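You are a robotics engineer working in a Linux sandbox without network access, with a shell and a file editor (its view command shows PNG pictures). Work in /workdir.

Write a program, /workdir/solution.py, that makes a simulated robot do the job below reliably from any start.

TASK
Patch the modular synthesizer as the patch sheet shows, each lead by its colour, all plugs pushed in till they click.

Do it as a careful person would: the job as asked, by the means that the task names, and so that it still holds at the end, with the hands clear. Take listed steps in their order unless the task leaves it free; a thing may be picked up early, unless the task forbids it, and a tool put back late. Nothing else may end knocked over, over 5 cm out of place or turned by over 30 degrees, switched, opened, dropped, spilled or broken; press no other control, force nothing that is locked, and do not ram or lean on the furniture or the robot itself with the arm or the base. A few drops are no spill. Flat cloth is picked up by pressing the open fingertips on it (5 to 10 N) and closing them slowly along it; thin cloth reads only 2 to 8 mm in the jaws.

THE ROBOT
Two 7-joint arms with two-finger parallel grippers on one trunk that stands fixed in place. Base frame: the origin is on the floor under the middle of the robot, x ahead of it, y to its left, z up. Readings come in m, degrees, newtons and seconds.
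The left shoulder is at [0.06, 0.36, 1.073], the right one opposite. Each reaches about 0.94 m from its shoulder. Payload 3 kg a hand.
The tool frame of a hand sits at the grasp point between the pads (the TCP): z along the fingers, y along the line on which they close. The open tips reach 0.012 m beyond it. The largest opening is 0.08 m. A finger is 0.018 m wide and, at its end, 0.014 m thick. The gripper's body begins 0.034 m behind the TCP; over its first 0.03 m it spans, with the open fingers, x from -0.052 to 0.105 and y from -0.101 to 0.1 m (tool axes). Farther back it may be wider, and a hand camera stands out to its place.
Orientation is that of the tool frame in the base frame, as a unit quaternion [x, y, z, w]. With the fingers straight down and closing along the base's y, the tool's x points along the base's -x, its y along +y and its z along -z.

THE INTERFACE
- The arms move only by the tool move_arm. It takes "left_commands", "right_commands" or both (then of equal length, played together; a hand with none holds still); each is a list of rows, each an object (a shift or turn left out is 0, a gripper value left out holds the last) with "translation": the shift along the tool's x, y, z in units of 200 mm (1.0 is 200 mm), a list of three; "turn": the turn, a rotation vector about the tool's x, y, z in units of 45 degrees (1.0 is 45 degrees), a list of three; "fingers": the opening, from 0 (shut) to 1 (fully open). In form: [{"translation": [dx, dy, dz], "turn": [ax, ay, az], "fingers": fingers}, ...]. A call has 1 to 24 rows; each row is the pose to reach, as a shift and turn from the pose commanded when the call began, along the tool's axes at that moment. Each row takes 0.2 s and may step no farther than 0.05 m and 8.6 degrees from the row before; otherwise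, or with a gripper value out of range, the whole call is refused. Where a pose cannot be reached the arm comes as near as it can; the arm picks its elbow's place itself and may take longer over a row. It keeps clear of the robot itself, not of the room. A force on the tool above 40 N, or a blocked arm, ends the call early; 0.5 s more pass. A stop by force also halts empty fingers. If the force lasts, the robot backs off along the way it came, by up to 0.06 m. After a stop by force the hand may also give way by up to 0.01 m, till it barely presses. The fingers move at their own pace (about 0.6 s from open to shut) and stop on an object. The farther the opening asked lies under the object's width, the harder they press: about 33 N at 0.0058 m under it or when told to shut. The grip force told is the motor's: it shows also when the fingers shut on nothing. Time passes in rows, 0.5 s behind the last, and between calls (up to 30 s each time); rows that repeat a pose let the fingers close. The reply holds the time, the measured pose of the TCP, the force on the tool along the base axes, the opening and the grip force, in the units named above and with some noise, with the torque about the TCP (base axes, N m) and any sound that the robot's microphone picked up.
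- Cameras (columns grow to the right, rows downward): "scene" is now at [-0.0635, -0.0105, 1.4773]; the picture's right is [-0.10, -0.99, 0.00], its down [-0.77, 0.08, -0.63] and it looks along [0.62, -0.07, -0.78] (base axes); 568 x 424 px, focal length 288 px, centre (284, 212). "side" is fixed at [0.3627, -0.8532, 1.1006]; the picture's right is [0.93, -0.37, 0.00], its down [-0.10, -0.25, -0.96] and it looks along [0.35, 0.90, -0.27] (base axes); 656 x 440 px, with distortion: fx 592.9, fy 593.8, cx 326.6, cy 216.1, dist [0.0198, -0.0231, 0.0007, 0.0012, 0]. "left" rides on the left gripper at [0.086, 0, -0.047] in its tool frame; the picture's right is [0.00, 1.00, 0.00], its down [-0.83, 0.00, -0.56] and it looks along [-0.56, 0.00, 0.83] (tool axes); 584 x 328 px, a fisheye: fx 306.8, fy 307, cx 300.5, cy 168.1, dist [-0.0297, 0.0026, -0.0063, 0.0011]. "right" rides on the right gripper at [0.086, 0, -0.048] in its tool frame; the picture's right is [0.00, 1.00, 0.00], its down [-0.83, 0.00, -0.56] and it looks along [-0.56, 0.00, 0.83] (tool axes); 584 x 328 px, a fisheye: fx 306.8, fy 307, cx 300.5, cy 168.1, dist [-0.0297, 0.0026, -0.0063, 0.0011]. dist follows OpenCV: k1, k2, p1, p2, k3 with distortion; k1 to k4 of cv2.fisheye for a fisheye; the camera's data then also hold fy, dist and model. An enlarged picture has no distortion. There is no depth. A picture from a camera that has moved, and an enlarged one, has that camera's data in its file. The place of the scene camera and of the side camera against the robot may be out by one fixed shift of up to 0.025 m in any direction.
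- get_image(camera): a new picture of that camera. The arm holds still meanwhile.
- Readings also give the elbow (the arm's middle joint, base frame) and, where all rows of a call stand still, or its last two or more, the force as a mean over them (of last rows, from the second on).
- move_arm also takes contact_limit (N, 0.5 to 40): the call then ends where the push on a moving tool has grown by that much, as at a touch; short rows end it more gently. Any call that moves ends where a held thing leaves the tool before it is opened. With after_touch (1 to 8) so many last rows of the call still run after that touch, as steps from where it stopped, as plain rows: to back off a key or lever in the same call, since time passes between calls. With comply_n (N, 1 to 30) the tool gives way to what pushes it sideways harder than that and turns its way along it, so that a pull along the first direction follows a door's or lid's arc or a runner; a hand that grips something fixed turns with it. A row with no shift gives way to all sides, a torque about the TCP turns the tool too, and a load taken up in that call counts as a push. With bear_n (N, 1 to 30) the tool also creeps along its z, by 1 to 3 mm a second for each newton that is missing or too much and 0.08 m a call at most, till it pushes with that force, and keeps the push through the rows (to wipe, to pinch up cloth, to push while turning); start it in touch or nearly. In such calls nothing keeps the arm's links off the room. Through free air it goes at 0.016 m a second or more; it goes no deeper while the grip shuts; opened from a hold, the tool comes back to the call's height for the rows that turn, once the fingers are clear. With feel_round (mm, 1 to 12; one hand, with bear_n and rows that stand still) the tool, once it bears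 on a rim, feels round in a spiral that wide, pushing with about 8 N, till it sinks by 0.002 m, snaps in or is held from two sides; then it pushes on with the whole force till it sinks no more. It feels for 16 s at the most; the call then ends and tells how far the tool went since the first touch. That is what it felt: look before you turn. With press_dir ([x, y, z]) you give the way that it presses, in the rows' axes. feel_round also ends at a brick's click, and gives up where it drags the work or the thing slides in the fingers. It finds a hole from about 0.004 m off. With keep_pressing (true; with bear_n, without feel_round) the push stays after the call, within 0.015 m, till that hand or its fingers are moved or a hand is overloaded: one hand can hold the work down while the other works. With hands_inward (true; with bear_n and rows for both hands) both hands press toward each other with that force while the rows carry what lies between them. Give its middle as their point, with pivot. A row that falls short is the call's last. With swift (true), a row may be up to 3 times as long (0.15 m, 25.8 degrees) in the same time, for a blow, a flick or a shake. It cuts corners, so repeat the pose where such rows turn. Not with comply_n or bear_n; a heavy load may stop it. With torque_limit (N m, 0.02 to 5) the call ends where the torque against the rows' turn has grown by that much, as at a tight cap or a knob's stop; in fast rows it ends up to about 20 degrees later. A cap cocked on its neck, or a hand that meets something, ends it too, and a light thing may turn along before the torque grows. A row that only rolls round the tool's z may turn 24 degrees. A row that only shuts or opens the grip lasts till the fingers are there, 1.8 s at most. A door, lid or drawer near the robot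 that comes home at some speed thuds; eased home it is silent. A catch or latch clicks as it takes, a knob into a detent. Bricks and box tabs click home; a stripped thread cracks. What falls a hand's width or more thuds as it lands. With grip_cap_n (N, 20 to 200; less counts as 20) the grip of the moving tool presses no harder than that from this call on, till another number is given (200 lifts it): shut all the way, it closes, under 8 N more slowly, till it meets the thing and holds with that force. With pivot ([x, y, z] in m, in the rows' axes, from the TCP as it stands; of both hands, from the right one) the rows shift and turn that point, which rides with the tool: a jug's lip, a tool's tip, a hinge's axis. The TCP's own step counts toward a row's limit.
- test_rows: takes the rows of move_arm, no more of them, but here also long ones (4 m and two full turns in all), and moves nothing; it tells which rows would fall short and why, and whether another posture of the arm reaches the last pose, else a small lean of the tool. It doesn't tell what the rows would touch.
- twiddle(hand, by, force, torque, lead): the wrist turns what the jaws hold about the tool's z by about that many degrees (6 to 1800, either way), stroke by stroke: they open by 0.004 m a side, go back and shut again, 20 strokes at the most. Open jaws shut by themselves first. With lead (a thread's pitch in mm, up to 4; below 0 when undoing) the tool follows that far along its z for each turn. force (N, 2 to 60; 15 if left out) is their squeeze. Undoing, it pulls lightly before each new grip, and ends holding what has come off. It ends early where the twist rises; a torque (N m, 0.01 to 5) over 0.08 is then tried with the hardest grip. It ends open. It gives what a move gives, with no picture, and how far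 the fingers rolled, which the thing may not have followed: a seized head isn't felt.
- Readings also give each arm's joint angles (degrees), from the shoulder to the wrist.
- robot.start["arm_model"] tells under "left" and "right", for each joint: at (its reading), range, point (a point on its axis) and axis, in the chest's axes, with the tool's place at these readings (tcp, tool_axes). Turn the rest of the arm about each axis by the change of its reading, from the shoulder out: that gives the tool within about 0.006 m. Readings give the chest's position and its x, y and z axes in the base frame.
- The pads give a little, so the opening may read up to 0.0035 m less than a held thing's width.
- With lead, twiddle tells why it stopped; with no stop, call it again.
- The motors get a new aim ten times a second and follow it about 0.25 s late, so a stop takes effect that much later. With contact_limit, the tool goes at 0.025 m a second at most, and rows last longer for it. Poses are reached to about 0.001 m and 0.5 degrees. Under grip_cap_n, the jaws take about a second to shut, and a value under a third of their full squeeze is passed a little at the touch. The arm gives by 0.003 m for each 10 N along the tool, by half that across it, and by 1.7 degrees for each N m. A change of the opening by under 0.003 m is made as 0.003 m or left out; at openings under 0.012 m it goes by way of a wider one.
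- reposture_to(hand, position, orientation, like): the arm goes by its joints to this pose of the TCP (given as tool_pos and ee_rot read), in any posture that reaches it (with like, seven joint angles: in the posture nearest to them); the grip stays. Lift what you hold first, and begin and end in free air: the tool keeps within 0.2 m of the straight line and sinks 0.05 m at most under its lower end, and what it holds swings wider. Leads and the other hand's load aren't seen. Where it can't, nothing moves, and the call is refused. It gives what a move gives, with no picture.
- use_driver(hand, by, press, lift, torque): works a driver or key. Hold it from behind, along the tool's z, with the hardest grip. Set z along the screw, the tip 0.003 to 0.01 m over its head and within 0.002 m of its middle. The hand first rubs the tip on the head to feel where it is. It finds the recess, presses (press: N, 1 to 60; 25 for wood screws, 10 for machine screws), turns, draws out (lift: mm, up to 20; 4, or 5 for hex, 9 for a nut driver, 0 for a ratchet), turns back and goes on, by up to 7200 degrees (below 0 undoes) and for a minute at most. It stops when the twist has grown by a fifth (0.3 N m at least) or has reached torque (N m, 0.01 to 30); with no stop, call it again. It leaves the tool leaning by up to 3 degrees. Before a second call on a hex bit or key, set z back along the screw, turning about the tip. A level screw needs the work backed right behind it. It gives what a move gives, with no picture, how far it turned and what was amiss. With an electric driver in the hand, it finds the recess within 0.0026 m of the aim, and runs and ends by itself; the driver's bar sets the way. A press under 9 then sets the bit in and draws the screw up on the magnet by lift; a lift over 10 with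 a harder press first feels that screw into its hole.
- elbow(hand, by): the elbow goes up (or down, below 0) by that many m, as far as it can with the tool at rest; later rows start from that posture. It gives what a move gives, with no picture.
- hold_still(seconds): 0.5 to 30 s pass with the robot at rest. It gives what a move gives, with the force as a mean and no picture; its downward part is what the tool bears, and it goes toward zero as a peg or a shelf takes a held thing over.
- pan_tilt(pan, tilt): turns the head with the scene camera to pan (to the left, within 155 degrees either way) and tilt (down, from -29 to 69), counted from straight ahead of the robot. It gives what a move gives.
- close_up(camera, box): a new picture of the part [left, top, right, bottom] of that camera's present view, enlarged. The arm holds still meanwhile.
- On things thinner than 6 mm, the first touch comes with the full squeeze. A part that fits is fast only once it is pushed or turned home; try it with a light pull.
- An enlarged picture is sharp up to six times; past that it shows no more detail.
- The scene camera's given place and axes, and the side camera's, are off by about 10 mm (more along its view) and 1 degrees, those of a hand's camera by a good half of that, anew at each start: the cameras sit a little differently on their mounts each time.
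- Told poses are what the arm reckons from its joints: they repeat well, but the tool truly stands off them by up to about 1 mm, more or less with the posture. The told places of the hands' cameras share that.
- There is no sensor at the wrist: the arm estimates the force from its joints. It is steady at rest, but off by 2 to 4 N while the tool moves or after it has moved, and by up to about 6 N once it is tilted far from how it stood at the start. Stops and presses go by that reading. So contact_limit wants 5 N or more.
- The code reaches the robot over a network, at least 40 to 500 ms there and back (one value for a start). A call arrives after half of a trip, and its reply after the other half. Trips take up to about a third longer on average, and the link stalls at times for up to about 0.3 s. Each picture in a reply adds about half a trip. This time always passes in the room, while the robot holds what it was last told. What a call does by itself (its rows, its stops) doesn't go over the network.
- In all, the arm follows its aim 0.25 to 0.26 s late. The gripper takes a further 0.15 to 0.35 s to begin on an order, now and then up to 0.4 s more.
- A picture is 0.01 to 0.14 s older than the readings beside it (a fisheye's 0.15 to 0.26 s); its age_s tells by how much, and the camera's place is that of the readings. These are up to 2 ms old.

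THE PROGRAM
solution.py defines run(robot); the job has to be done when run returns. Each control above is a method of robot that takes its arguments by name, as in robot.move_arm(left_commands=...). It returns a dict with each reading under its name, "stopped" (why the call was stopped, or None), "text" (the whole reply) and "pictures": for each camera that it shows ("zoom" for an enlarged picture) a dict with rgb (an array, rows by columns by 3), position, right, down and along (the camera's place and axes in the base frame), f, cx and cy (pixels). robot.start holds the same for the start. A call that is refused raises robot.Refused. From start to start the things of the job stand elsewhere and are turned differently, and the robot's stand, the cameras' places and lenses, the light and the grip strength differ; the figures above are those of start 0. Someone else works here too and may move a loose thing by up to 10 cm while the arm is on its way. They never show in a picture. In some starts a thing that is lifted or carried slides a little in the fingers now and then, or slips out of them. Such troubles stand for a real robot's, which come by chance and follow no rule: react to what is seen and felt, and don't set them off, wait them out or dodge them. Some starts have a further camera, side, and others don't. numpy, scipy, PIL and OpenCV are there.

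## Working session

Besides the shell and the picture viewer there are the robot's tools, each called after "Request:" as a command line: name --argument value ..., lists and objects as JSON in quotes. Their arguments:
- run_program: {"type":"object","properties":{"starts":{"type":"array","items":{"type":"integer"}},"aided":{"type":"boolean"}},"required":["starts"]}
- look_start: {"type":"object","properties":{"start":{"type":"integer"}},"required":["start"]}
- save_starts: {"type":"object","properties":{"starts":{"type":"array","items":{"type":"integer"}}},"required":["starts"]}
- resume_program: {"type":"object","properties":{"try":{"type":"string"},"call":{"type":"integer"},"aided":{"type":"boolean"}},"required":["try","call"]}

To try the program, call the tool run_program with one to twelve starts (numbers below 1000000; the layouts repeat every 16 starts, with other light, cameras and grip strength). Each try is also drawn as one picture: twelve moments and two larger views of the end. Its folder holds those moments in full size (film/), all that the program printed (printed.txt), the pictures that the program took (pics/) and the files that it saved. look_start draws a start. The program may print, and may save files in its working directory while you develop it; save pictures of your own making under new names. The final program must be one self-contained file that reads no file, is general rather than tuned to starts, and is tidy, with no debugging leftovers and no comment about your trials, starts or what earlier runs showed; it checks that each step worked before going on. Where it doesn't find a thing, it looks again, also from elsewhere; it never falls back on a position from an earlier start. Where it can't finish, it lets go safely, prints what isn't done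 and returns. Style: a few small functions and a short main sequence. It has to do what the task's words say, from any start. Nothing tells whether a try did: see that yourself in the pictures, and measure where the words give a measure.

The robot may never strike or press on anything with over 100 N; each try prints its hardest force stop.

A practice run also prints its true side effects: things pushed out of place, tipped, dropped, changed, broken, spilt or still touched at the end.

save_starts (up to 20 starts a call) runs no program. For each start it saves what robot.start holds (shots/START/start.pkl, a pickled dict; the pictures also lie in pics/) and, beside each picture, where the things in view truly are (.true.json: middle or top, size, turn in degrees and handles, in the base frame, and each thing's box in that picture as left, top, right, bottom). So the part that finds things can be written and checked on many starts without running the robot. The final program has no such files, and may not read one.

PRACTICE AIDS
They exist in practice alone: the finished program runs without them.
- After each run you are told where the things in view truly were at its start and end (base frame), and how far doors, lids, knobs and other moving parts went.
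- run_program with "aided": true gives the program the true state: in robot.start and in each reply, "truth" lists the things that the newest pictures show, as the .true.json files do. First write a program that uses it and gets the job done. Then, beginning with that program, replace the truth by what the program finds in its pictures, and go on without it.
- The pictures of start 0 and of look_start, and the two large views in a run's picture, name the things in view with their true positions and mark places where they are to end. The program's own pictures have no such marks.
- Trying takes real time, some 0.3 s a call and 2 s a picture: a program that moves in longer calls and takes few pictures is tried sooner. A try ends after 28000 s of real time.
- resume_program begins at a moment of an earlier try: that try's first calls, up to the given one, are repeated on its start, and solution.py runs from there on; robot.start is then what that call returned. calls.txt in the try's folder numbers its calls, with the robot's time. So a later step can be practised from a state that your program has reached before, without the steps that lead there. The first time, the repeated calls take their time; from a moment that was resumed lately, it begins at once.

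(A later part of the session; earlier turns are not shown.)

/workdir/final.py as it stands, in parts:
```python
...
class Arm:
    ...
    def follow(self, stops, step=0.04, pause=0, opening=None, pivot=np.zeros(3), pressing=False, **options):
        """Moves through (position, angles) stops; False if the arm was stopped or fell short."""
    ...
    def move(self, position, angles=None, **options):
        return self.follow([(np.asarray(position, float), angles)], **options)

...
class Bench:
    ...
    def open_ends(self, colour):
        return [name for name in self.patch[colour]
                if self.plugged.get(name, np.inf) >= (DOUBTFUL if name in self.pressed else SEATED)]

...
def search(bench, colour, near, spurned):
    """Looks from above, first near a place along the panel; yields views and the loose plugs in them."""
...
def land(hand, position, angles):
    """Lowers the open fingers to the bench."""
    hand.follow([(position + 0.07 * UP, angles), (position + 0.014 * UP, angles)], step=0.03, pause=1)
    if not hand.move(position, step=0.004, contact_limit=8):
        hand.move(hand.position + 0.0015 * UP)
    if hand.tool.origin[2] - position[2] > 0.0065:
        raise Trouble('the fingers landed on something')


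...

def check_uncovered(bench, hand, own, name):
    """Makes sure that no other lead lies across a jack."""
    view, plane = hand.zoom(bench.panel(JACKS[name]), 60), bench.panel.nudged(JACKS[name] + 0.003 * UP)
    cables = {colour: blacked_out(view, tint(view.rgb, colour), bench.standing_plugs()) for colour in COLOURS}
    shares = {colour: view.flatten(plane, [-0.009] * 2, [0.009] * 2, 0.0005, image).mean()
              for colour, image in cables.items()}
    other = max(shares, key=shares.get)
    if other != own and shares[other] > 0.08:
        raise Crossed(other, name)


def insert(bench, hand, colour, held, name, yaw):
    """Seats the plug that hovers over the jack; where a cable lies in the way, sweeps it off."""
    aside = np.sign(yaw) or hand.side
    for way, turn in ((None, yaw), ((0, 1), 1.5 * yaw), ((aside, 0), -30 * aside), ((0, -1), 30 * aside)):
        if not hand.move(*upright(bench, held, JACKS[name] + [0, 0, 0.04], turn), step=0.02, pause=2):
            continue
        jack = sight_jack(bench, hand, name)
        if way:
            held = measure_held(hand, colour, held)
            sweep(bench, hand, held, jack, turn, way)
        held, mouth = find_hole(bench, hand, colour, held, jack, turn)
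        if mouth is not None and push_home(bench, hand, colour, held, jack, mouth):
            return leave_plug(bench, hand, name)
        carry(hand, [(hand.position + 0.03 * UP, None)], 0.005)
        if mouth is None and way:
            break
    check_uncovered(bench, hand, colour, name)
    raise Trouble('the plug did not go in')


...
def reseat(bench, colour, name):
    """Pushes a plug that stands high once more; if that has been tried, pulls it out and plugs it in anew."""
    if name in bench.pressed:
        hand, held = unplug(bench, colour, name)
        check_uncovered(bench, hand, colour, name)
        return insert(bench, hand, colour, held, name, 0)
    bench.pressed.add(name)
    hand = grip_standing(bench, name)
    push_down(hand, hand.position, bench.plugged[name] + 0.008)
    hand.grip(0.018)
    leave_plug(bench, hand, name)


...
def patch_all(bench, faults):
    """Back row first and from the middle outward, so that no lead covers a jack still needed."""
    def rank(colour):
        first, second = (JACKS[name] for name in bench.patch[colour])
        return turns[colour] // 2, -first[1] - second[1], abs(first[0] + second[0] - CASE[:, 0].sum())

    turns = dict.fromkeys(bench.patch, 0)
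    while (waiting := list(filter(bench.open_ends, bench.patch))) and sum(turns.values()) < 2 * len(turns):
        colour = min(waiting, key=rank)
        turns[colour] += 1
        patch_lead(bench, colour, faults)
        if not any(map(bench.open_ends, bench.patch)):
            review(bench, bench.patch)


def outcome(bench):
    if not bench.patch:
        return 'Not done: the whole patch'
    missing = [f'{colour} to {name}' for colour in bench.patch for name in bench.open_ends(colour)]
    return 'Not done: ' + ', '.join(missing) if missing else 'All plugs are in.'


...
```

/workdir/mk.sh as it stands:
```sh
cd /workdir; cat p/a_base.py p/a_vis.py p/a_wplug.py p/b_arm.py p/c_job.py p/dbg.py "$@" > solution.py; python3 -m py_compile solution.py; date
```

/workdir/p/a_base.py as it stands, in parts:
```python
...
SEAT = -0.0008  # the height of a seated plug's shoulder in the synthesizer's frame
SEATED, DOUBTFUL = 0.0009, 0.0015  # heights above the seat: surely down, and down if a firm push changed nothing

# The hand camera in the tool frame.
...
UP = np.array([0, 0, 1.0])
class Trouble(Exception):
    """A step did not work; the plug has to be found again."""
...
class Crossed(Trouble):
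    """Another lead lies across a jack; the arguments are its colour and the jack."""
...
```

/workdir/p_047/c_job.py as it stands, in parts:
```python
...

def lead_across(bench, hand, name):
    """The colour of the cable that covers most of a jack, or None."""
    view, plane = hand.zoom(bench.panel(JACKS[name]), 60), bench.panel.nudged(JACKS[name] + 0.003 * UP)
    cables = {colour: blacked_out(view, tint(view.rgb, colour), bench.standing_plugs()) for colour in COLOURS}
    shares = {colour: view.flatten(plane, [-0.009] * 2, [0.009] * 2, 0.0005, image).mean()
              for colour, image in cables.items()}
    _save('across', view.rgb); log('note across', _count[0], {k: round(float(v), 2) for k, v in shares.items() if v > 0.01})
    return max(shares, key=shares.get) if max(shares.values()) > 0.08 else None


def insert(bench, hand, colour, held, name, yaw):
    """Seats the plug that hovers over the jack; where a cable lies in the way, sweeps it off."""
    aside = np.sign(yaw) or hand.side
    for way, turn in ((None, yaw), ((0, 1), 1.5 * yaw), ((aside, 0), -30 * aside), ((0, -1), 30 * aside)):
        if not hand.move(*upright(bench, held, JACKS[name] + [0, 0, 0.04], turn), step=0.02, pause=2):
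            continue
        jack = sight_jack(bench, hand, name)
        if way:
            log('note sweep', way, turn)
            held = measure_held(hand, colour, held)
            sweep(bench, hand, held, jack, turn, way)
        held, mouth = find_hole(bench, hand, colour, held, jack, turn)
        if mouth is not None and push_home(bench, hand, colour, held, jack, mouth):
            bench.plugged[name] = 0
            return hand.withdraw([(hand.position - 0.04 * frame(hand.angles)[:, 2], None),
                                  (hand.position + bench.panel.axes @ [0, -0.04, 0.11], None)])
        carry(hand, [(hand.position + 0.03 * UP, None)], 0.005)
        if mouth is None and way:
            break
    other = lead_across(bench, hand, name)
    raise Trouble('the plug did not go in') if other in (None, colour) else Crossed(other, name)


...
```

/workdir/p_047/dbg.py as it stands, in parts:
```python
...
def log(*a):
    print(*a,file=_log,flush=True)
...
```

```bash
cd /workdir; cp final_047.py solution.py; grep -nE '^(=====|TROUBLE|note|inspect|push|gap)|BAD' runs/050_start6002/log.txt | cut -c1-190 | head -90; wc -l runs/050_start6002/log.txt
```

```text
1:===== high red VCO RAMP 0.001
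6:push False [ 0.5  1.8 -0.1] [-3.6  1.2 18. ]
10:===== high red FILTER IN 0.001
12:    BAD left t=2380.5 at [0.7779, 0.1483, 0.8311] F [-5.5, -2.1, 4.9] w 0.0215 q [29, 46, -13, 96, 5, 14, 14] el [0.32, 0.24, 1.23] ["stopped in row 8 (left hand): the force on the tool c
13:TROUBLE the fingers landed on something
22:note tracked 0.0008 [3, 1] 0.28
28:inspect {'VCO RAMP': [0.0], 'FILTER IN': [0.2]}
29:===== high orange FILTER OUT 0.001
34:push False [ 0.3336  0.3216 -1.9683] [-5.7  0.1 15.6]
38:===== high orange VCA IN 0.001
43:push False [0.0572 0.6705 0.4917] [-4.5  2.  16.3]
50:inspect {'FILTER OUT': [-0.1], 'VCA IN': [-0.2]}
51:===== high yellow VCO PITCH 0.001
56:push False [ 0.  -0.3 -0.6] [-7.6 -0.3 19.3]
60:===== high yellow KEYS PITCH 0.001
62:    BAD left t=2521.0 at [0.7813, 0.1924, 0.8274] F [-3.9, 1.1, 6.4] w 0.0212 q [16, 45, -3, 99, -11, 12, 22] el [0.33, 0.29, 1.24] ["stopped in row 8 (left hand): the force on the tool c
63:TROUBLE the fingers landed on something
72:note tracked 0.001 [3, 1] 0.42
77:inspect {'VCO PITCH': [-0.1], 'KEYS PITCH': [-0.7]}
78:===== high pink VCA OUT 0.001
84:push False [-0.0039 -0.2411  0.1717] [-1.9 -1.2 15. ]
88:===== high pink MAIN IN 0.001
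93:push False [ 0.4271 -0.6534 -0.5483] [-1.9 -1.  14.2]
98:inspect {'VCA OUT': [-0.1], 'MAIN IN': [0.2]}
99:===== high purple ENV OUT 0.001
105:push False [ 0.9  0.4 -0.8] [-3.4  1.3 20.7]
109:===== high purple VCA CV 0.001
114:push False [-0.1744  0.8317 -0.0483] [-5.2  2.2 17.9]
119:inspect {'ENV OUT': [-0.6], 'VCA CV': [-0.4]}
120:===== high green KEYS GATE 0.001
125:push False [-0.0683 -0.0718 -1.0483] [-5.5 -2.  15.9]
129:===== high green ENV GATE 0.001
134:push False [-0.1062  1.0472 -0.1683] [-7.   2.2 15.9]
140:inspect {'KEYS GATE': [-0.6], 'ENV GATE': [-0.3]}
141:===== high blue LFO TRIANGLE 0.001
146:push False [ 0.1293  0.1909 -0.0283] [-5.7 -1.7 17.9]
150:===== high blue FILTER CV 0.001
155:push False [0.0031 0.6343 0.3717] [-4.4  2.1 16.3]
161:inspect {'LFO TRIANGLE': [-0.3], 'FILTER CV': [-0.6]}
164:===== review all 0 0
180:inspect {'LFO TRIANGLE': [-0.3], 'VCO PITCH': [-0.0, 0.1], 'VCO RAMP': [0.1], 'KEYS PITCH': [-0.2, 0.6, 0.3], 'KEYS GATE': [-0.4], 'FILTER CV': [-0.7, -0.6, -0.4], 'FILTER OUT': [0.1, 0.
181:===== second level
182:===== high red FILTER IN 0.0016
184:    BAD left t=2807.8 at [0.7787, 0.1491, 0.8303] F [-5.5, -0.6, 3.9] w 0.0213 q [15, 46, 1, 96, -23, 16, 34] el [0.33, 0.29, 1.23] ["stopped in row 8 (left hand): the force on the tool 
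185:TROUBLE the fingers landed on something
194:note tracked 0.0012 [3, 1] 0.09
200:inspect {'VCO RAMP': [0.0], 'FILTER IN': [0.2]}
201:===== high purple VCA CV 0.0016
207:note across 6 {'orange': 0.16}
208:TROUBLE ('orange', 'VCA CV')
219:note tracked 0.0009 [3, 2] 0.18
223:inspect {'ENV OUT': [-0.5], 'VCA CV': [inf]}
224:===== make way orange FILTER OUT 0 0
235:===== purple VCA CV 0 3008.8
240:note slide 0.06
246:note slide 0.06
253:TROUBLE the plug has to be taken anew
262:note tracked 0.0009 [3, 2] 1.01
266:inspect {'ENV OUT': [-0.3], 'VCA CV': [inf]}
267:===== purple VCA CV 0 3093.8
273:note slide 0.045
279:note slide 0.045
286:TROUBLE the plug has to be taken anew
297:note tracked 0.0012 [3, 2] 0.34
301:inspect {'ENV OUT': [-0.4], 'VCA CV': [inf]}
302:===== purple VCA CV 0 3192.0
342:push True [-0.4    -0.1    -5.3194] [-1.9  0.8 11.8]
346:gap -0.9 [-3.3  0.2  2.3]
349:inspect {'ENV OUT': [-0.4], 'VCA CV': [-0.7]}
350:===== orange FILTER OUT 0 3273.2
355:note there is no way to take the plug
358:note there is no way to take the plug
361:note there is no way to take the plug
364:note there is no way to take the plug
367:note there is no way to take the plug
368:TROUBLE no loose orange plug can be taken
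377:note tracked 0.0006 [3, 1] 0.47
387:inspect {'FILTER OUT': [inf]}
388:note unseen {'VCA IN'}
389:===== orange VCA IN 1 3386.8
478:note sweep (0, 1) -37.5
547:note across 46 {}
548:TROUBLE the plug did not go in
551:    BAD left t=3565.2 at [0.6181, 0.0114, 0.7763] F [-3.1, 0.9, 2.1] w 0.0542 q [13, 51, 21, 88, -10, 55, 33] el [0.34, 0.26, 1.21] ['stops so far: 1, the hardest at 40 N', 'stopped in r
559:note tracked 0.0038 [3, 0] 0.11
567:inspect {'FILTER OUT': [inf], 'VCA IN': [inf]}
568:===== orange VCA IN 0 3634.4
575:note there is no way to take the plug
583:note the plug does not lie where it was seen
589:TROUBLE there is no way to take the plug
3908 runs/050_start6002/log.txt
```

```bash
cd /workdir && L=runs/050_start6002/log.txt; sed -n 548,553p $L | cut -c1-420; echo; python3 - <<'E'
import re
L=open('/workdir/runs/050_start6002/log.txt').read().split('\n'); last=0; head=''
for i,l in enumerate(L):
    if l.startswith('====='): head=l[6:40]
    m=re.search(r'stops so far: (\d+), the hardest at (\d+)',l)
    if m and int(m[1])>last:
        last=int(m[1]); print(i+1,head,'|',l[4:100],l[-22:] if 'grip' in l[-8:] else l[l.rfind('['):],m[2])
    m=re.match(r'note tracked ([\d.]+)',l)
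    if m and float(m[1])>0.003: print(i+1,l)
E
grep -E '^TROUBLE' $L | sort | uniq -c | sort -rn
```

```text
TROUBLE the plug did not go in
scene 47 trouble
    ok  left t=3562.7 at [0.616, -0.0006, 0.774] F [-5.1, 1.4, 11.8] w 0.0116 q [15, 52, 20, 86, -11, 57, 34] el [0.34, 0.26, 1.2]  [-2.0, -15.0, 0.0]
    BAD left t=3565.2 at [0.6181, 0.0114, 0.7763] F [-3.1, 0.9, 2.1] w 0.0542 q [13, 51, 21, 88, -10, 55, 33] el [0.34, 0.26, 1.21] ['stops so far: 1, the hardest at 40 N', 'stopped in row 1 (left hand): the force on the tool passed its limit at 40 N (the readings are from after the stop); the commanded pose is now the measured one'] grip
    ok  left t=3566.1 at [0.6172, 0.0104, 0.7763] F [-2.1, 0.1, 1.4] w 0.0545 q [13, 51, 21, 88, -10, 55, 33] el [0.34, 0.26, 1.21] ['stops so far: 1, the hardest at 40 N'] grip
    ok  left t=3593.6 at [0.4596, 0.4153, 1.0652] F [-1.0, -0.5, 1.2] w 0.0545 q [-14, -25, 6, 145, 2, 60, -10] el [0.0, 0.34, 1.39] ['stops so far: 1, the hardest at 40 N'] [0.0, 0.0, 0.0]

551 orange VCA IN 1 3386.8 | BAD left t=3565.2 at [0.6181, 0.0114, 0.7763] F [-3.1, 0.9, 2.1] w 0.0542 q [13, 51, 21, 88, -10 he measured one'] grip 40
559 note tracked 0.0038 [3, 0] 0.11
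750 orange VCA IN 1 4200.5 | BAD right t=4288.1 at [0.6399, -0.0792, 0.7936] F [-4.0, -1.7, 3.8] w 0.0236 q [25, 38, 1, 111,  [-76.0, -28.0, -17.0] 40
2853 pink MAIN IN 1 9327.5 | BAD right t=9406.6 at [0.645, -0.0799, 0.8027] F [-2.0, -0.9, 0.5] w 0.0241 q [55, 42, -30, 109, [-127.0, -15.0, 0.0] 40
2892 pink MAIN IN 0 9469.9 | BAD left t=9551.5 at [0.6482, -0.077, 0.7922] F [-0.2, 0.0, 2.5] w 0.0241 q [30, 61, 10, 64, -12 [-123.0, -2.0, 9.0] 40
3042 pink MAIN IN 1 10046.2 | BAD right t=10127.4 at [0.6507, -0.0755, 0.7934] F [-0.7, 0.6, 3.3] w 0.0241 q [34, 40, -9, 108, [-114.0, -15.0, -0.0] 40
3081 pink MAIN IN 0 10187.4 | BAD right t=10272.0 at [0.6407, -0.0795, 0.7891] F [-0.7, 0.6, -2.4] w 0.0239 q [50, 42, -24, 11 [-124.0, -15.0, -0.0] 40
3154 pink MAIN IN 1 10458.5 | BAD right t=10540.2 at [0.6546, -0.0797, 0.7911] F [-1.8, -0.5, -2.7] w 0.024 q [28, 40, -3, 108 [-112.0, -16.0, 2.0] 48
3264 pink MAIN IN 0 10875.3 | BAD right t=10956.6 at [0.6552, -0.0744, 0.7999] F [-2.2, 2.2, 2.2] w 0.0243 q [34, 41, -12, 103 [-117.0, -15.0, 9.0] 48
3303 pink MAIN IN 0 11016.9 | BAD right t=11103.1 at [0.6493, -0.0761, 0.7872] F [-2.0, 0.8, -0.6] w 0.0241 q [34, 41, -9, 107 [-103.0, -15.0, 0.0] 48
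3342 pink MAIN IN 0 11164.9 | BAD right t=11248.3 at [0.6476, -0.0766, 0.8035] F [-3.3, 2.0, 1.3] w 0.0242 q [50, 41, -25, 109 [-124.0, -15.0, -0.0] 48
3413 pink MAIN IN 1 11440.1 | BAD right t=11520.2 at [0.6521, -0.0743, 0.8032] F [-2.6, 2.7, 1.6] w 0.0242 q [37, 39, -12, 108 [-115.0, -15.0, 0.0] 48
3451 pink MAIN IN 0 11578.3 | BAD left t=11666.4 at [0.6479, -0.0769, 0.7893] F [-1.3, -0.1, 3.5] w 0.0241 q [31, 61, 9, 64, - [-125.0, -2.0, 9.0] 48
3490 pink MAIN IN 0 11731.0 | BAD right t=11810.7 at [0.6525, -0.0737, 0.7911] F [-3.3, 1.2, 0.8] w 0.0241 q [37, 41, -11, 107 [-114.0, -15.0, 0.0] 48
3546 note tracked 0.0034 [3, 3] 0.37
     28 TROUBLE no loose orange plug can be taken
     18 TROUBLE the fingers landed on something
     11 TROUBLE there is no way to take the plug
      7 TROUBLE no loose pink plug can be taken
      2 TROUBLE the plug has to be taken anew
      1 TROUBLE the plug did not go in
      1 TROUBLE ('orange', 'VCA CV')
```

```bash
cd /workdir && L=runs/050_start6002/log.txt; sed -n 738,756p $L | cut -c1-170; sed -n 2843,2858p $L | cut -c1-170; python3 - <<'E'
import re,cv2,numpy as np,glob
L=open('/workdir/runs/050_start6002/log.txt').read().split('\n')
ids=[]
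for a in (548,750,2853):
    ids.append(next(int(l.split()[1]) for l in L[a:] if l.startswith('scene')))
ims=[cv2.resize(cv2.imread(glob.glob('/workdir/runs/050_start6002/d%03d_*.jpg'%i)[0]),(620,430)) for i in ids]
ims.append(cv2.resize(cv2.imread(sorted(glob.glob('/workdir/runs/050_start6002/d*_snap.jpg'))[-1]),(620,430)))
cv2.imwrite('/workdir/v/m.png',np.vstack([np.hstack(ims[:2]),np.hstack(ims[2:])]))
E
```

```text
show 60 pick 0.0 [ 0.531 -0.064 -0.048] -127.4264 [ 0. -0.  1.]
    ok  right t=4243.3 at [0.6034, -0.1549, 0.8248] F [-0.9, 0.6, 0.4] w 0.02 q [17, 32, 6, 110, -14, 52, -23] el [0.29, -0.28, 1.3] ['stops so far: 1, the hardest at 40 
show 61 pick 0.0 [ 0.531 -0.064 -0.048] -129.3419 [ 0.003 -0.003  1.   ]
note the plug does not lie where it was seen
    ok  right t=4245.9 at [0.6034, -0.1543, 1.0013] F [-2.1, 1.9, 1.2] w 0.02 q [16, 17, 8, 105, -11, 72, -27] el [0.22, -0.3, 1.35] ['stops so far: 1, the hardest at 40 
    ok  left t=4250.7 at [0.5057, 0.0292, 1.014] F [-1.9, -1.0, 1.3] w 0.0 q [18, 4, 19, 124, -3, 50, 25] el [0.15, 0.3, 1.38] ['stops so far: 1, the hardest at 40 N'] [-
search orange [(0.72, [0.392, -0.072, -0.048], -104), (0.71, [0.427, 0.003, -0.048], 6), (0.61, [0.42, -0.038, -0.048], 76)]
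note there is no way to take the plug
    ok  right t=4262.4 at [0.5046, -0.0176, 1.0137] F [-0.7, 1.7, 0.2] w 0.0 q [47, 5, -8, 122, -2, 52, 53] el [0.14, -0.29, 1.38] ['stops so far: 1, the hardest at 40 N'
search orange [(0.72, [0.42, 0.0, -0.048], 6), (0.6, [0.392, -0.071, -0.048], -104), (0.58, [0.438, -0.043, -0.048], -104)]
grasp 48.0 right [ 0.6401 -0.0794  0.7609] [-76. -28. -17.]
    ok  right t=4286.5 at [0.6397, -0.0795, 0.8906] F [-1.6, 1.0, -0.4] w 0.024 q [28, 25, -3, 116, 61, 28, 52] el [0.25, -0.27, 1.32] ['stops so far: 1, the hardest at 4
    BAD right t=4288.1 at [0.6399, -0.0792, 0.7936] F [-4.0, -1.7, 3.8] w 0.0236 q [25, 38, 1, 111, 73, 23, 39] el [0.29, -0.25, 1.27] ['stops so far: 2, the hardest at 4
    BAD right t=4289.3 at [0.6401, -0.0799, 0.7927] F [-0.6, -1.0, 1.3] w 0.0239 q [25, 38, 1, 111, 73, 23, 39] el [0.29, -0.25, 1.27] ['stops so far: 2, the hardest at 4
    ok  right t=4290.2 at [0.6404, -0.0787, 0.7949] F [-0.5, 0.6, 0.3] w 0.024 q [25, 38, 0, 111, 73, 23, 39] el [0.29, -0.25, 1.27] ['stops so far: 2, the hardest at 40 
short by 0.034036309439103074
TROUBLE the fingers landed on something
scene 62 trouble
    ok  right t=4291.3 at [0.6402, -0.079, 0.7945] F [-0.2, 0.5, 0.5] w 0.024 q [25, 38, 0, 111, 73, 23, 39] el [0.29, -0.25, 1.27] ['stops so far: 2, the hardest at 40 N
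search pink [(0.99, [0.285, -0.074, -0.048], 86), (0.64, [0.273, -0.076, -0.048], 86)]
note there is no way to take the plug
    ok  left t=9361.6 at [0.5062, 0.029, 1.0143] F [-1.4, 0.9, 2.3] w 0.0 q [25, 4, 12, 124, -2, 50, 24] el [0.14, 0.3, 1.38] ['stops so far: 2, the hardest at 40 N'] [-1
search pink [(1.1, [0.321, -0.072, -0.048], -104), (0.9, [0.427, -0.018, -0.048], 6), (0.75, [0.333, -0.071, -0.048], -104), (0.68, [0.262, -0.073, -0.048], 76)]
note there is no way to take the plug
    ok  right t=9371.5 at [0.5047, -0.0176, 1.0139] F [-0.1, 3.3, -1.7] w 0.0 q [39, 5, -1, 122, -3, 51, 54] el [0.15, -0.29, 1.38] ['stops so far: 2, the hardest at 40 N
search pink [(1.05, [0.321, -0.072, -0.048], -104), (0.97, [0.435, -0.045, -0.048], -164), (0.74, [0.333, -0.071, -0.048], -104), (0.72, [0.262, -0.073, -0.048], 76)]
note there is no way to take the plug
grasp 12.4 right [ 0.6456 -0.079   0.7594] [-127.  -15.    0.]
    ok  right t=9404.9 at [0.6462, -0.0793, 0.8902] F [-0.2, 1.8, -2.4] w 0.024 q [62, 33, -38, 112, 48, 36, 119] el [0.21, -0.18, 1.3] ['stops so far: 2, the hardest at 
    BAD right t=9406.6 at [0.645, -0.0799, 0.8027] F [-2.0, -0.9, 0.5] w 0.0241 q [55, 42, -30, 109, 57, 29, 112] el [0.25, -0.17, 1.26] ['stops so far: 3, the hardest at
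    BAD right t=9407.8 at [0.645, -0.0799, 0.8014] F [-0.8, 1.8, -3.0] w 0.024 q [55, 42, -30, 109, 57, 29, 111] el [0.25, -0.17, 1.26] ['stops so far: 3, the hardest at 
    ok  right t=9408.6 at [0.6454, -0.0797, 0.8019] F [-2.2, 0.0, -5.4] w 0.024 q [55, 42, -30, 109, 57, 29, 112] el [0.25, -0.16, 1.26] ['stops so far: 3, the hardest at
short by 0.042459139944822866
TROUBLE the fingers landed on something
scene 258 trouble
```

View /workdir/v/m.png

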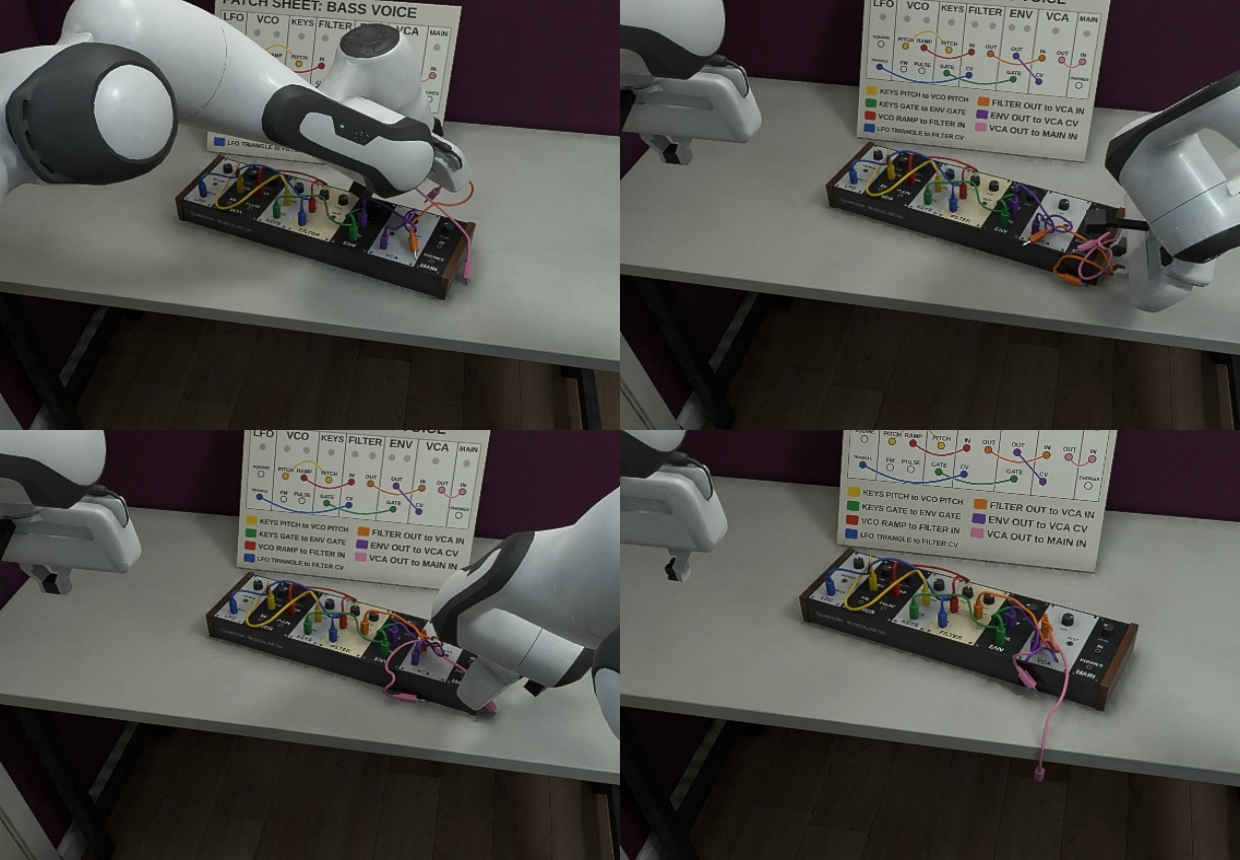

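```bash
cd /workdir && python3 - <<'E'
import glob,re,collections
out=[]
for f in sorted(glob.glob('runs/0[2-4]*/log.txt')):
    t=open(f).read()
    try: ok='All plugs are in' in open(f[:-7]+'printed.txt').read()
    except: continue
    c=collections.Counter(re.findall(r'^===== (?:high )?(yellow|green|red|blue|orange|purple|pink)',t,re.M))
    if c and max(c.values())>7: out.append((f[5:-8],ok,c.most_common(1)[0]))
print(out)
s=open('p/c_job.py').read()
def rep(a,b,n=1):
    global s
    assert s.count(a)==n,(a,s.count(a))
    s=s.replace(a,b)
rep('''        check_uncovered(bench, hand, colour, name)
        return insert(''','''        return insert(''')
rep('''def check_uncovered(bench, hand, own, name):
    """Makes sure that no other lead lies across a jack."""
''','''def lead_across(bench, hand, name):
    """The colour of the cable that covers most of a jack, or None."""
''')
rep('''    other = max(shares, key=shares.get)
    if other != own and shares[other] > 0.08:
        raise Crossed(other, name)
''','''    return max(shares, key=shares.get) if max(shares.values()) > 0.08 else None
''')
rep('''    check_uncovered(bench, hand, colour, name)
    raise Trouble('the plug did not go in')
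''','''    other = lead_across(bench, hand, name)
    raise Trouble('the plug did not go in') if other in (None, colour) else Crossed(other, name)
''')
rep('''    hand.follow([(position + 0.07 * UP, angles), (position + 0.014 * UP, angles)], step=0.03, pause=1)
    if not hand.move(position, step=0.004, contact_limit=8):
''','''    hand.move(position + 0.07 * UP, angles, step=0.03, pause=1)
    if not (hand.move(position + 0.014 * UP, angles, step=0.03, pause=1, contact_limit=15)
            and hand.move(position, step=0.004, contact_limit=8)):
''')
rep('''    while (waiting := list(filter(bench.open_ends, bench.patch))) and sum(turns.values()) < 2 * len(turns):
''','''    while waiting := [colour for colour in bench.patch if bench.open_ends(colour) and turns[colour] < 3]:
''')
open('p/c_job.py','w').write(s)
b=open('p/a_base.py').read()
b=b.replace("SEATED, DOUBTFUL = 0.0009, 0.0015  # heights above the seat: surely down, and down if a firm push changed nothing\n",
"SEATED = 0.0009  # a plug that seems to stand higher than this above its seat is pushed once more\nBLOCKED = 0.0019  # one that then still stands higher than this is plugged in anew\n")
open('p/a_base.py','w').write(b)
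E
sed -i 's/DOUBTFUL/BLOCKED/' p/c_job.py; python3 fin.py && python3 -m py_compile final.py && diff final_047.py final.py; python3 -m pyflakes final.py 2>/dev/null; awk 'length>120' final.py
```

```text
[('020_start17', False, ('red', 13)), ('028_start44', True, ('green', 8))]
41c41,43
< SEATED = 0.0019  # a plug that has not clicked stands higher than this
---
> SEAT = -0.0008  # the height of a seated plug's shoulder in the synthesizer's frame
> SEATED = 0.0009  # a plug that seems to stand higher than this above its seat is pushed once more
> BLOCKED = 0.0019  # one that then still stands higher than this is plugged in anew
273,283d274
< def standing_height(view, jack, colour):
<     """How far above its seat the plug in a jack stands, if its barrel's two ends show and agree; else None."""
<     toward, step, tints = unit((view.pose.origin - jack) * [1, 1, 0]), 0.0004, tint(view.rgb, colour)
<     middle = Pose(jack, np.c_[np.cross(UP, toward), UP, toward])
<     front = view.flatten(middle.nudged([0, 0, PLUG_RADIUS]), [-0.003, -0.002], [0.003, 0.04], step, tints).mean(1) > 0.6
<     wide = view.flatten(middle, [-0.008, 0], [0.008, 0.045], step, tints).sum(1) * step > 0.0095
<     feet = [row * step - 0.002 for row in range(35) if front[row:row + 8].all() and front[row:row + 55].mean() > 0.6]
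<     top = step * (46 + np.argmin(np.r_[wide[50:], False])) - BARREL
<     return (feet[0] + top) / 2 if feet and wide[50] and abs(top - feet[0]) < 0.0021 else None
< 
< 
396a388,403
> def standing_height(view, jack, colour):
>     """How far above its seat the plug in a jack stands; None if too little of its outline shows."""
>     toward = unit((view.pose.origin - jack) * [1, 1, 0])
>     guess = Pose(jack, np.c_[-UP, np.cross(UP, toward), toward])
> 
>     def expected(plug):
>         return np.r_[guess.local(plug.origin) / [0.004, 0.002, 0.0001], plug.axes[:2, 0] / 0.005]
> 
>     def shows(points, _):
>         return guess.local(points)[:, 0] < 0.0005
> 
>     fits = [fit_plug([view], colour, guess.nudged([0, 0, 0], [roll, 0, 0]), expected, shows) for roll in (-0.4, 0.4)]
>     plug, quality = max(fits, key=lambda fit: fit[1])
>     return plug.origin[2] - jack[2] - SEAT if quality > 0.55 else None
> 
> 
593a601
>         self.pressed = set()  # jacks whose plug seemed to stand high and was pushed once more
614c622,623
<         return [name for name in self.patch[colour] if self.plugged.get(name, np.inf) >= SEATED]
---
>         return [name for name in self.patch[colour]
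>                 if self.plugged.get(name, np.inf) >= (BLOCKED if name in self.pressed else SEATED)]
933,934c942,944
<     hand.follow([(position + 0.07 * UP, angles), (position + 0.014 * UP, angles)], step=0.03, pause=1)
<     if not hand.move(position, step=0.004, contact_limit=8):
---
>     hand.move(position + 0.07 * UP, angles, step=0.03, pause=1)
>     if not (hand.move(position + 0.014 * UP, angles, step=0.03, pause=1, contact_limit=15)
>             and hand.move(position, step=0.004, contact_limit=8)):
1122a1133,1146
> def push_down(hand, start, depth):
>     """Aims that far below a place, so that the arm's own give makes the force; then eases off."""
>     slant = -0.15 * unit((start - hand.shoulder) * [1, 1, 0]) - UP  # the arm gives up and outward
>     hand.follow([(start, None), (start + depth * slant, None)], step=0.003, pressing=True)
>     hand.move(hand.tool.origin - 0.0005 * UP, pressing=True, pause=1)
> 
> 
> def leave_plug(bench, hand, name):
>     """Notes that a plug is down and takes the opened fingers away from it."""
>     bench.plugged[name] = 0
>     hand.withdraw([(hand.position - 0.04 * frame(hand.angles)[:, 2], None),
>                    (hand.position + bench.panel.axes @ [0, -0.04, 0.11], None)])
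> 
> 
1125d1148
<     slant = -0.15 * unit((mouth - hand.shoulder) * [1, 1, 0]) - UP  # the arm gives up and outward
1127,1129c1150,1151
<     for beyond, leeway in ((0.012, 0.0003), (0.014, 0.0006), (0.017, 0.0012)):
<         hand.follow([(mouth - 0.01 * UP, None), (mouth - 0.01 * UP + beyond * slant, None)], step=0.003, pressing=True)
<         hand.move(hand.tool.origin - 0.0005 * UP, pressing=True, pause=1)
---
>     for depth, leeway in ((0.012, 0.0003), (0.014, 0.0006), (0.017, 0.0012)):
>         push_down(hand, mouth - 0.01 * UP, depth)
1167,1169c1189
<             bench.plugged[name] = 0
<             return hand.withdraw([(hand.position - 0.04 * frame(hand.angles)[:, 2], None),
<                                   (hand.position + bench.panel.axes @ [0, -0.04, 0.11], None)])
---
>             return leave_plug(bench, hand, name)
1183c1203
<     taken from the empty jacks in the same picture, or else from the other plugs.
---
>     taken from the empty jacks and the other plugs in the same picture.
1191,1192c1211,1213
<     level = max(0, median_low(heights.values())) if len(heights) > 1 and not shift.any() else 0
<     found = {name: height - level for name, height in heights.items() if name in wanted}
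---
>     by_jacks = [0] if shift.any() or len(heights) < 2 else []
>     found = {name: heights[name] - np.median([heights[other] for other in heights if other != name] + by_jacks)
>              for name in wanted if name in heights}
1211,1212c1232,1233
<         if name in bench.plugged and max(seen) < np.inf:
<             seen.append(bench.plugged[name])  # one odd look does not outweigh a click
---
>         if name in bench.pressed and name in bench.plugged and max(seen) < np.inf:
>             seen.append(bench.plugged[name])  # one odd look does not outweigh a second push
1217,1218c1238,1239
< def unplug(bench, colour, name):
<     """Pulls out the plug that stands in a jack; gives the hand and the plug's pose in it."""
---
> def grip_standing(bench, name):
>     """Takes hold of the plug that stands in a jack; gives the hand."""
1226a1248,1253
>     return hand
> 
> 
> def unplug(bench, colour, name):
>     """Pulls out the plug that stands in a jack; gives the hand and the plug's pose in it."""
>     hand = grip_standing(bench, name)
1231a1259,1270
> def reseat(bench, colour, name):
>     """Pushes a plug that stands high once more; if that has been tried, pulls it out and plugs it in anew."""
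>     if name in bench.pressed:
>         hand, held = unplug(bench, colour, name)
>         return insert(bench, hand, colour, held, name, 0)
>     bench.pressed.add(name)
>     hand = grip_standing(bench, name)
>     push_down(hand, hand.position, bench.plugged[name] + 0.008)
>     hand.grip(0.018)
>     leave_plug(bench, hand, name)
> 
> 
1264,1265c1303
<             hand, held = unplug(bench, colour, name)
<             return insert(bench, hand, colour, held, name, 0)
---
>             return reseat(bench, colour, name)
1312c1350
<     while (waiting := list(filter(bench.open_ends, bench.patch))) and sum(turns.values()) < 2 * len(turns):
---
>     while waiting := [colour for colour in bench.patch if bench.open_ends(colour) and turns[colour] < 3]:
```

```bash
cd /workdir && cp final.py solution.py && rm -rf p_051 && cp -r p p_051 && grep -nE "log\(|dump\(|peek\(|RESUME|_save|open\(" solution.py
```

```text
(no output)
```

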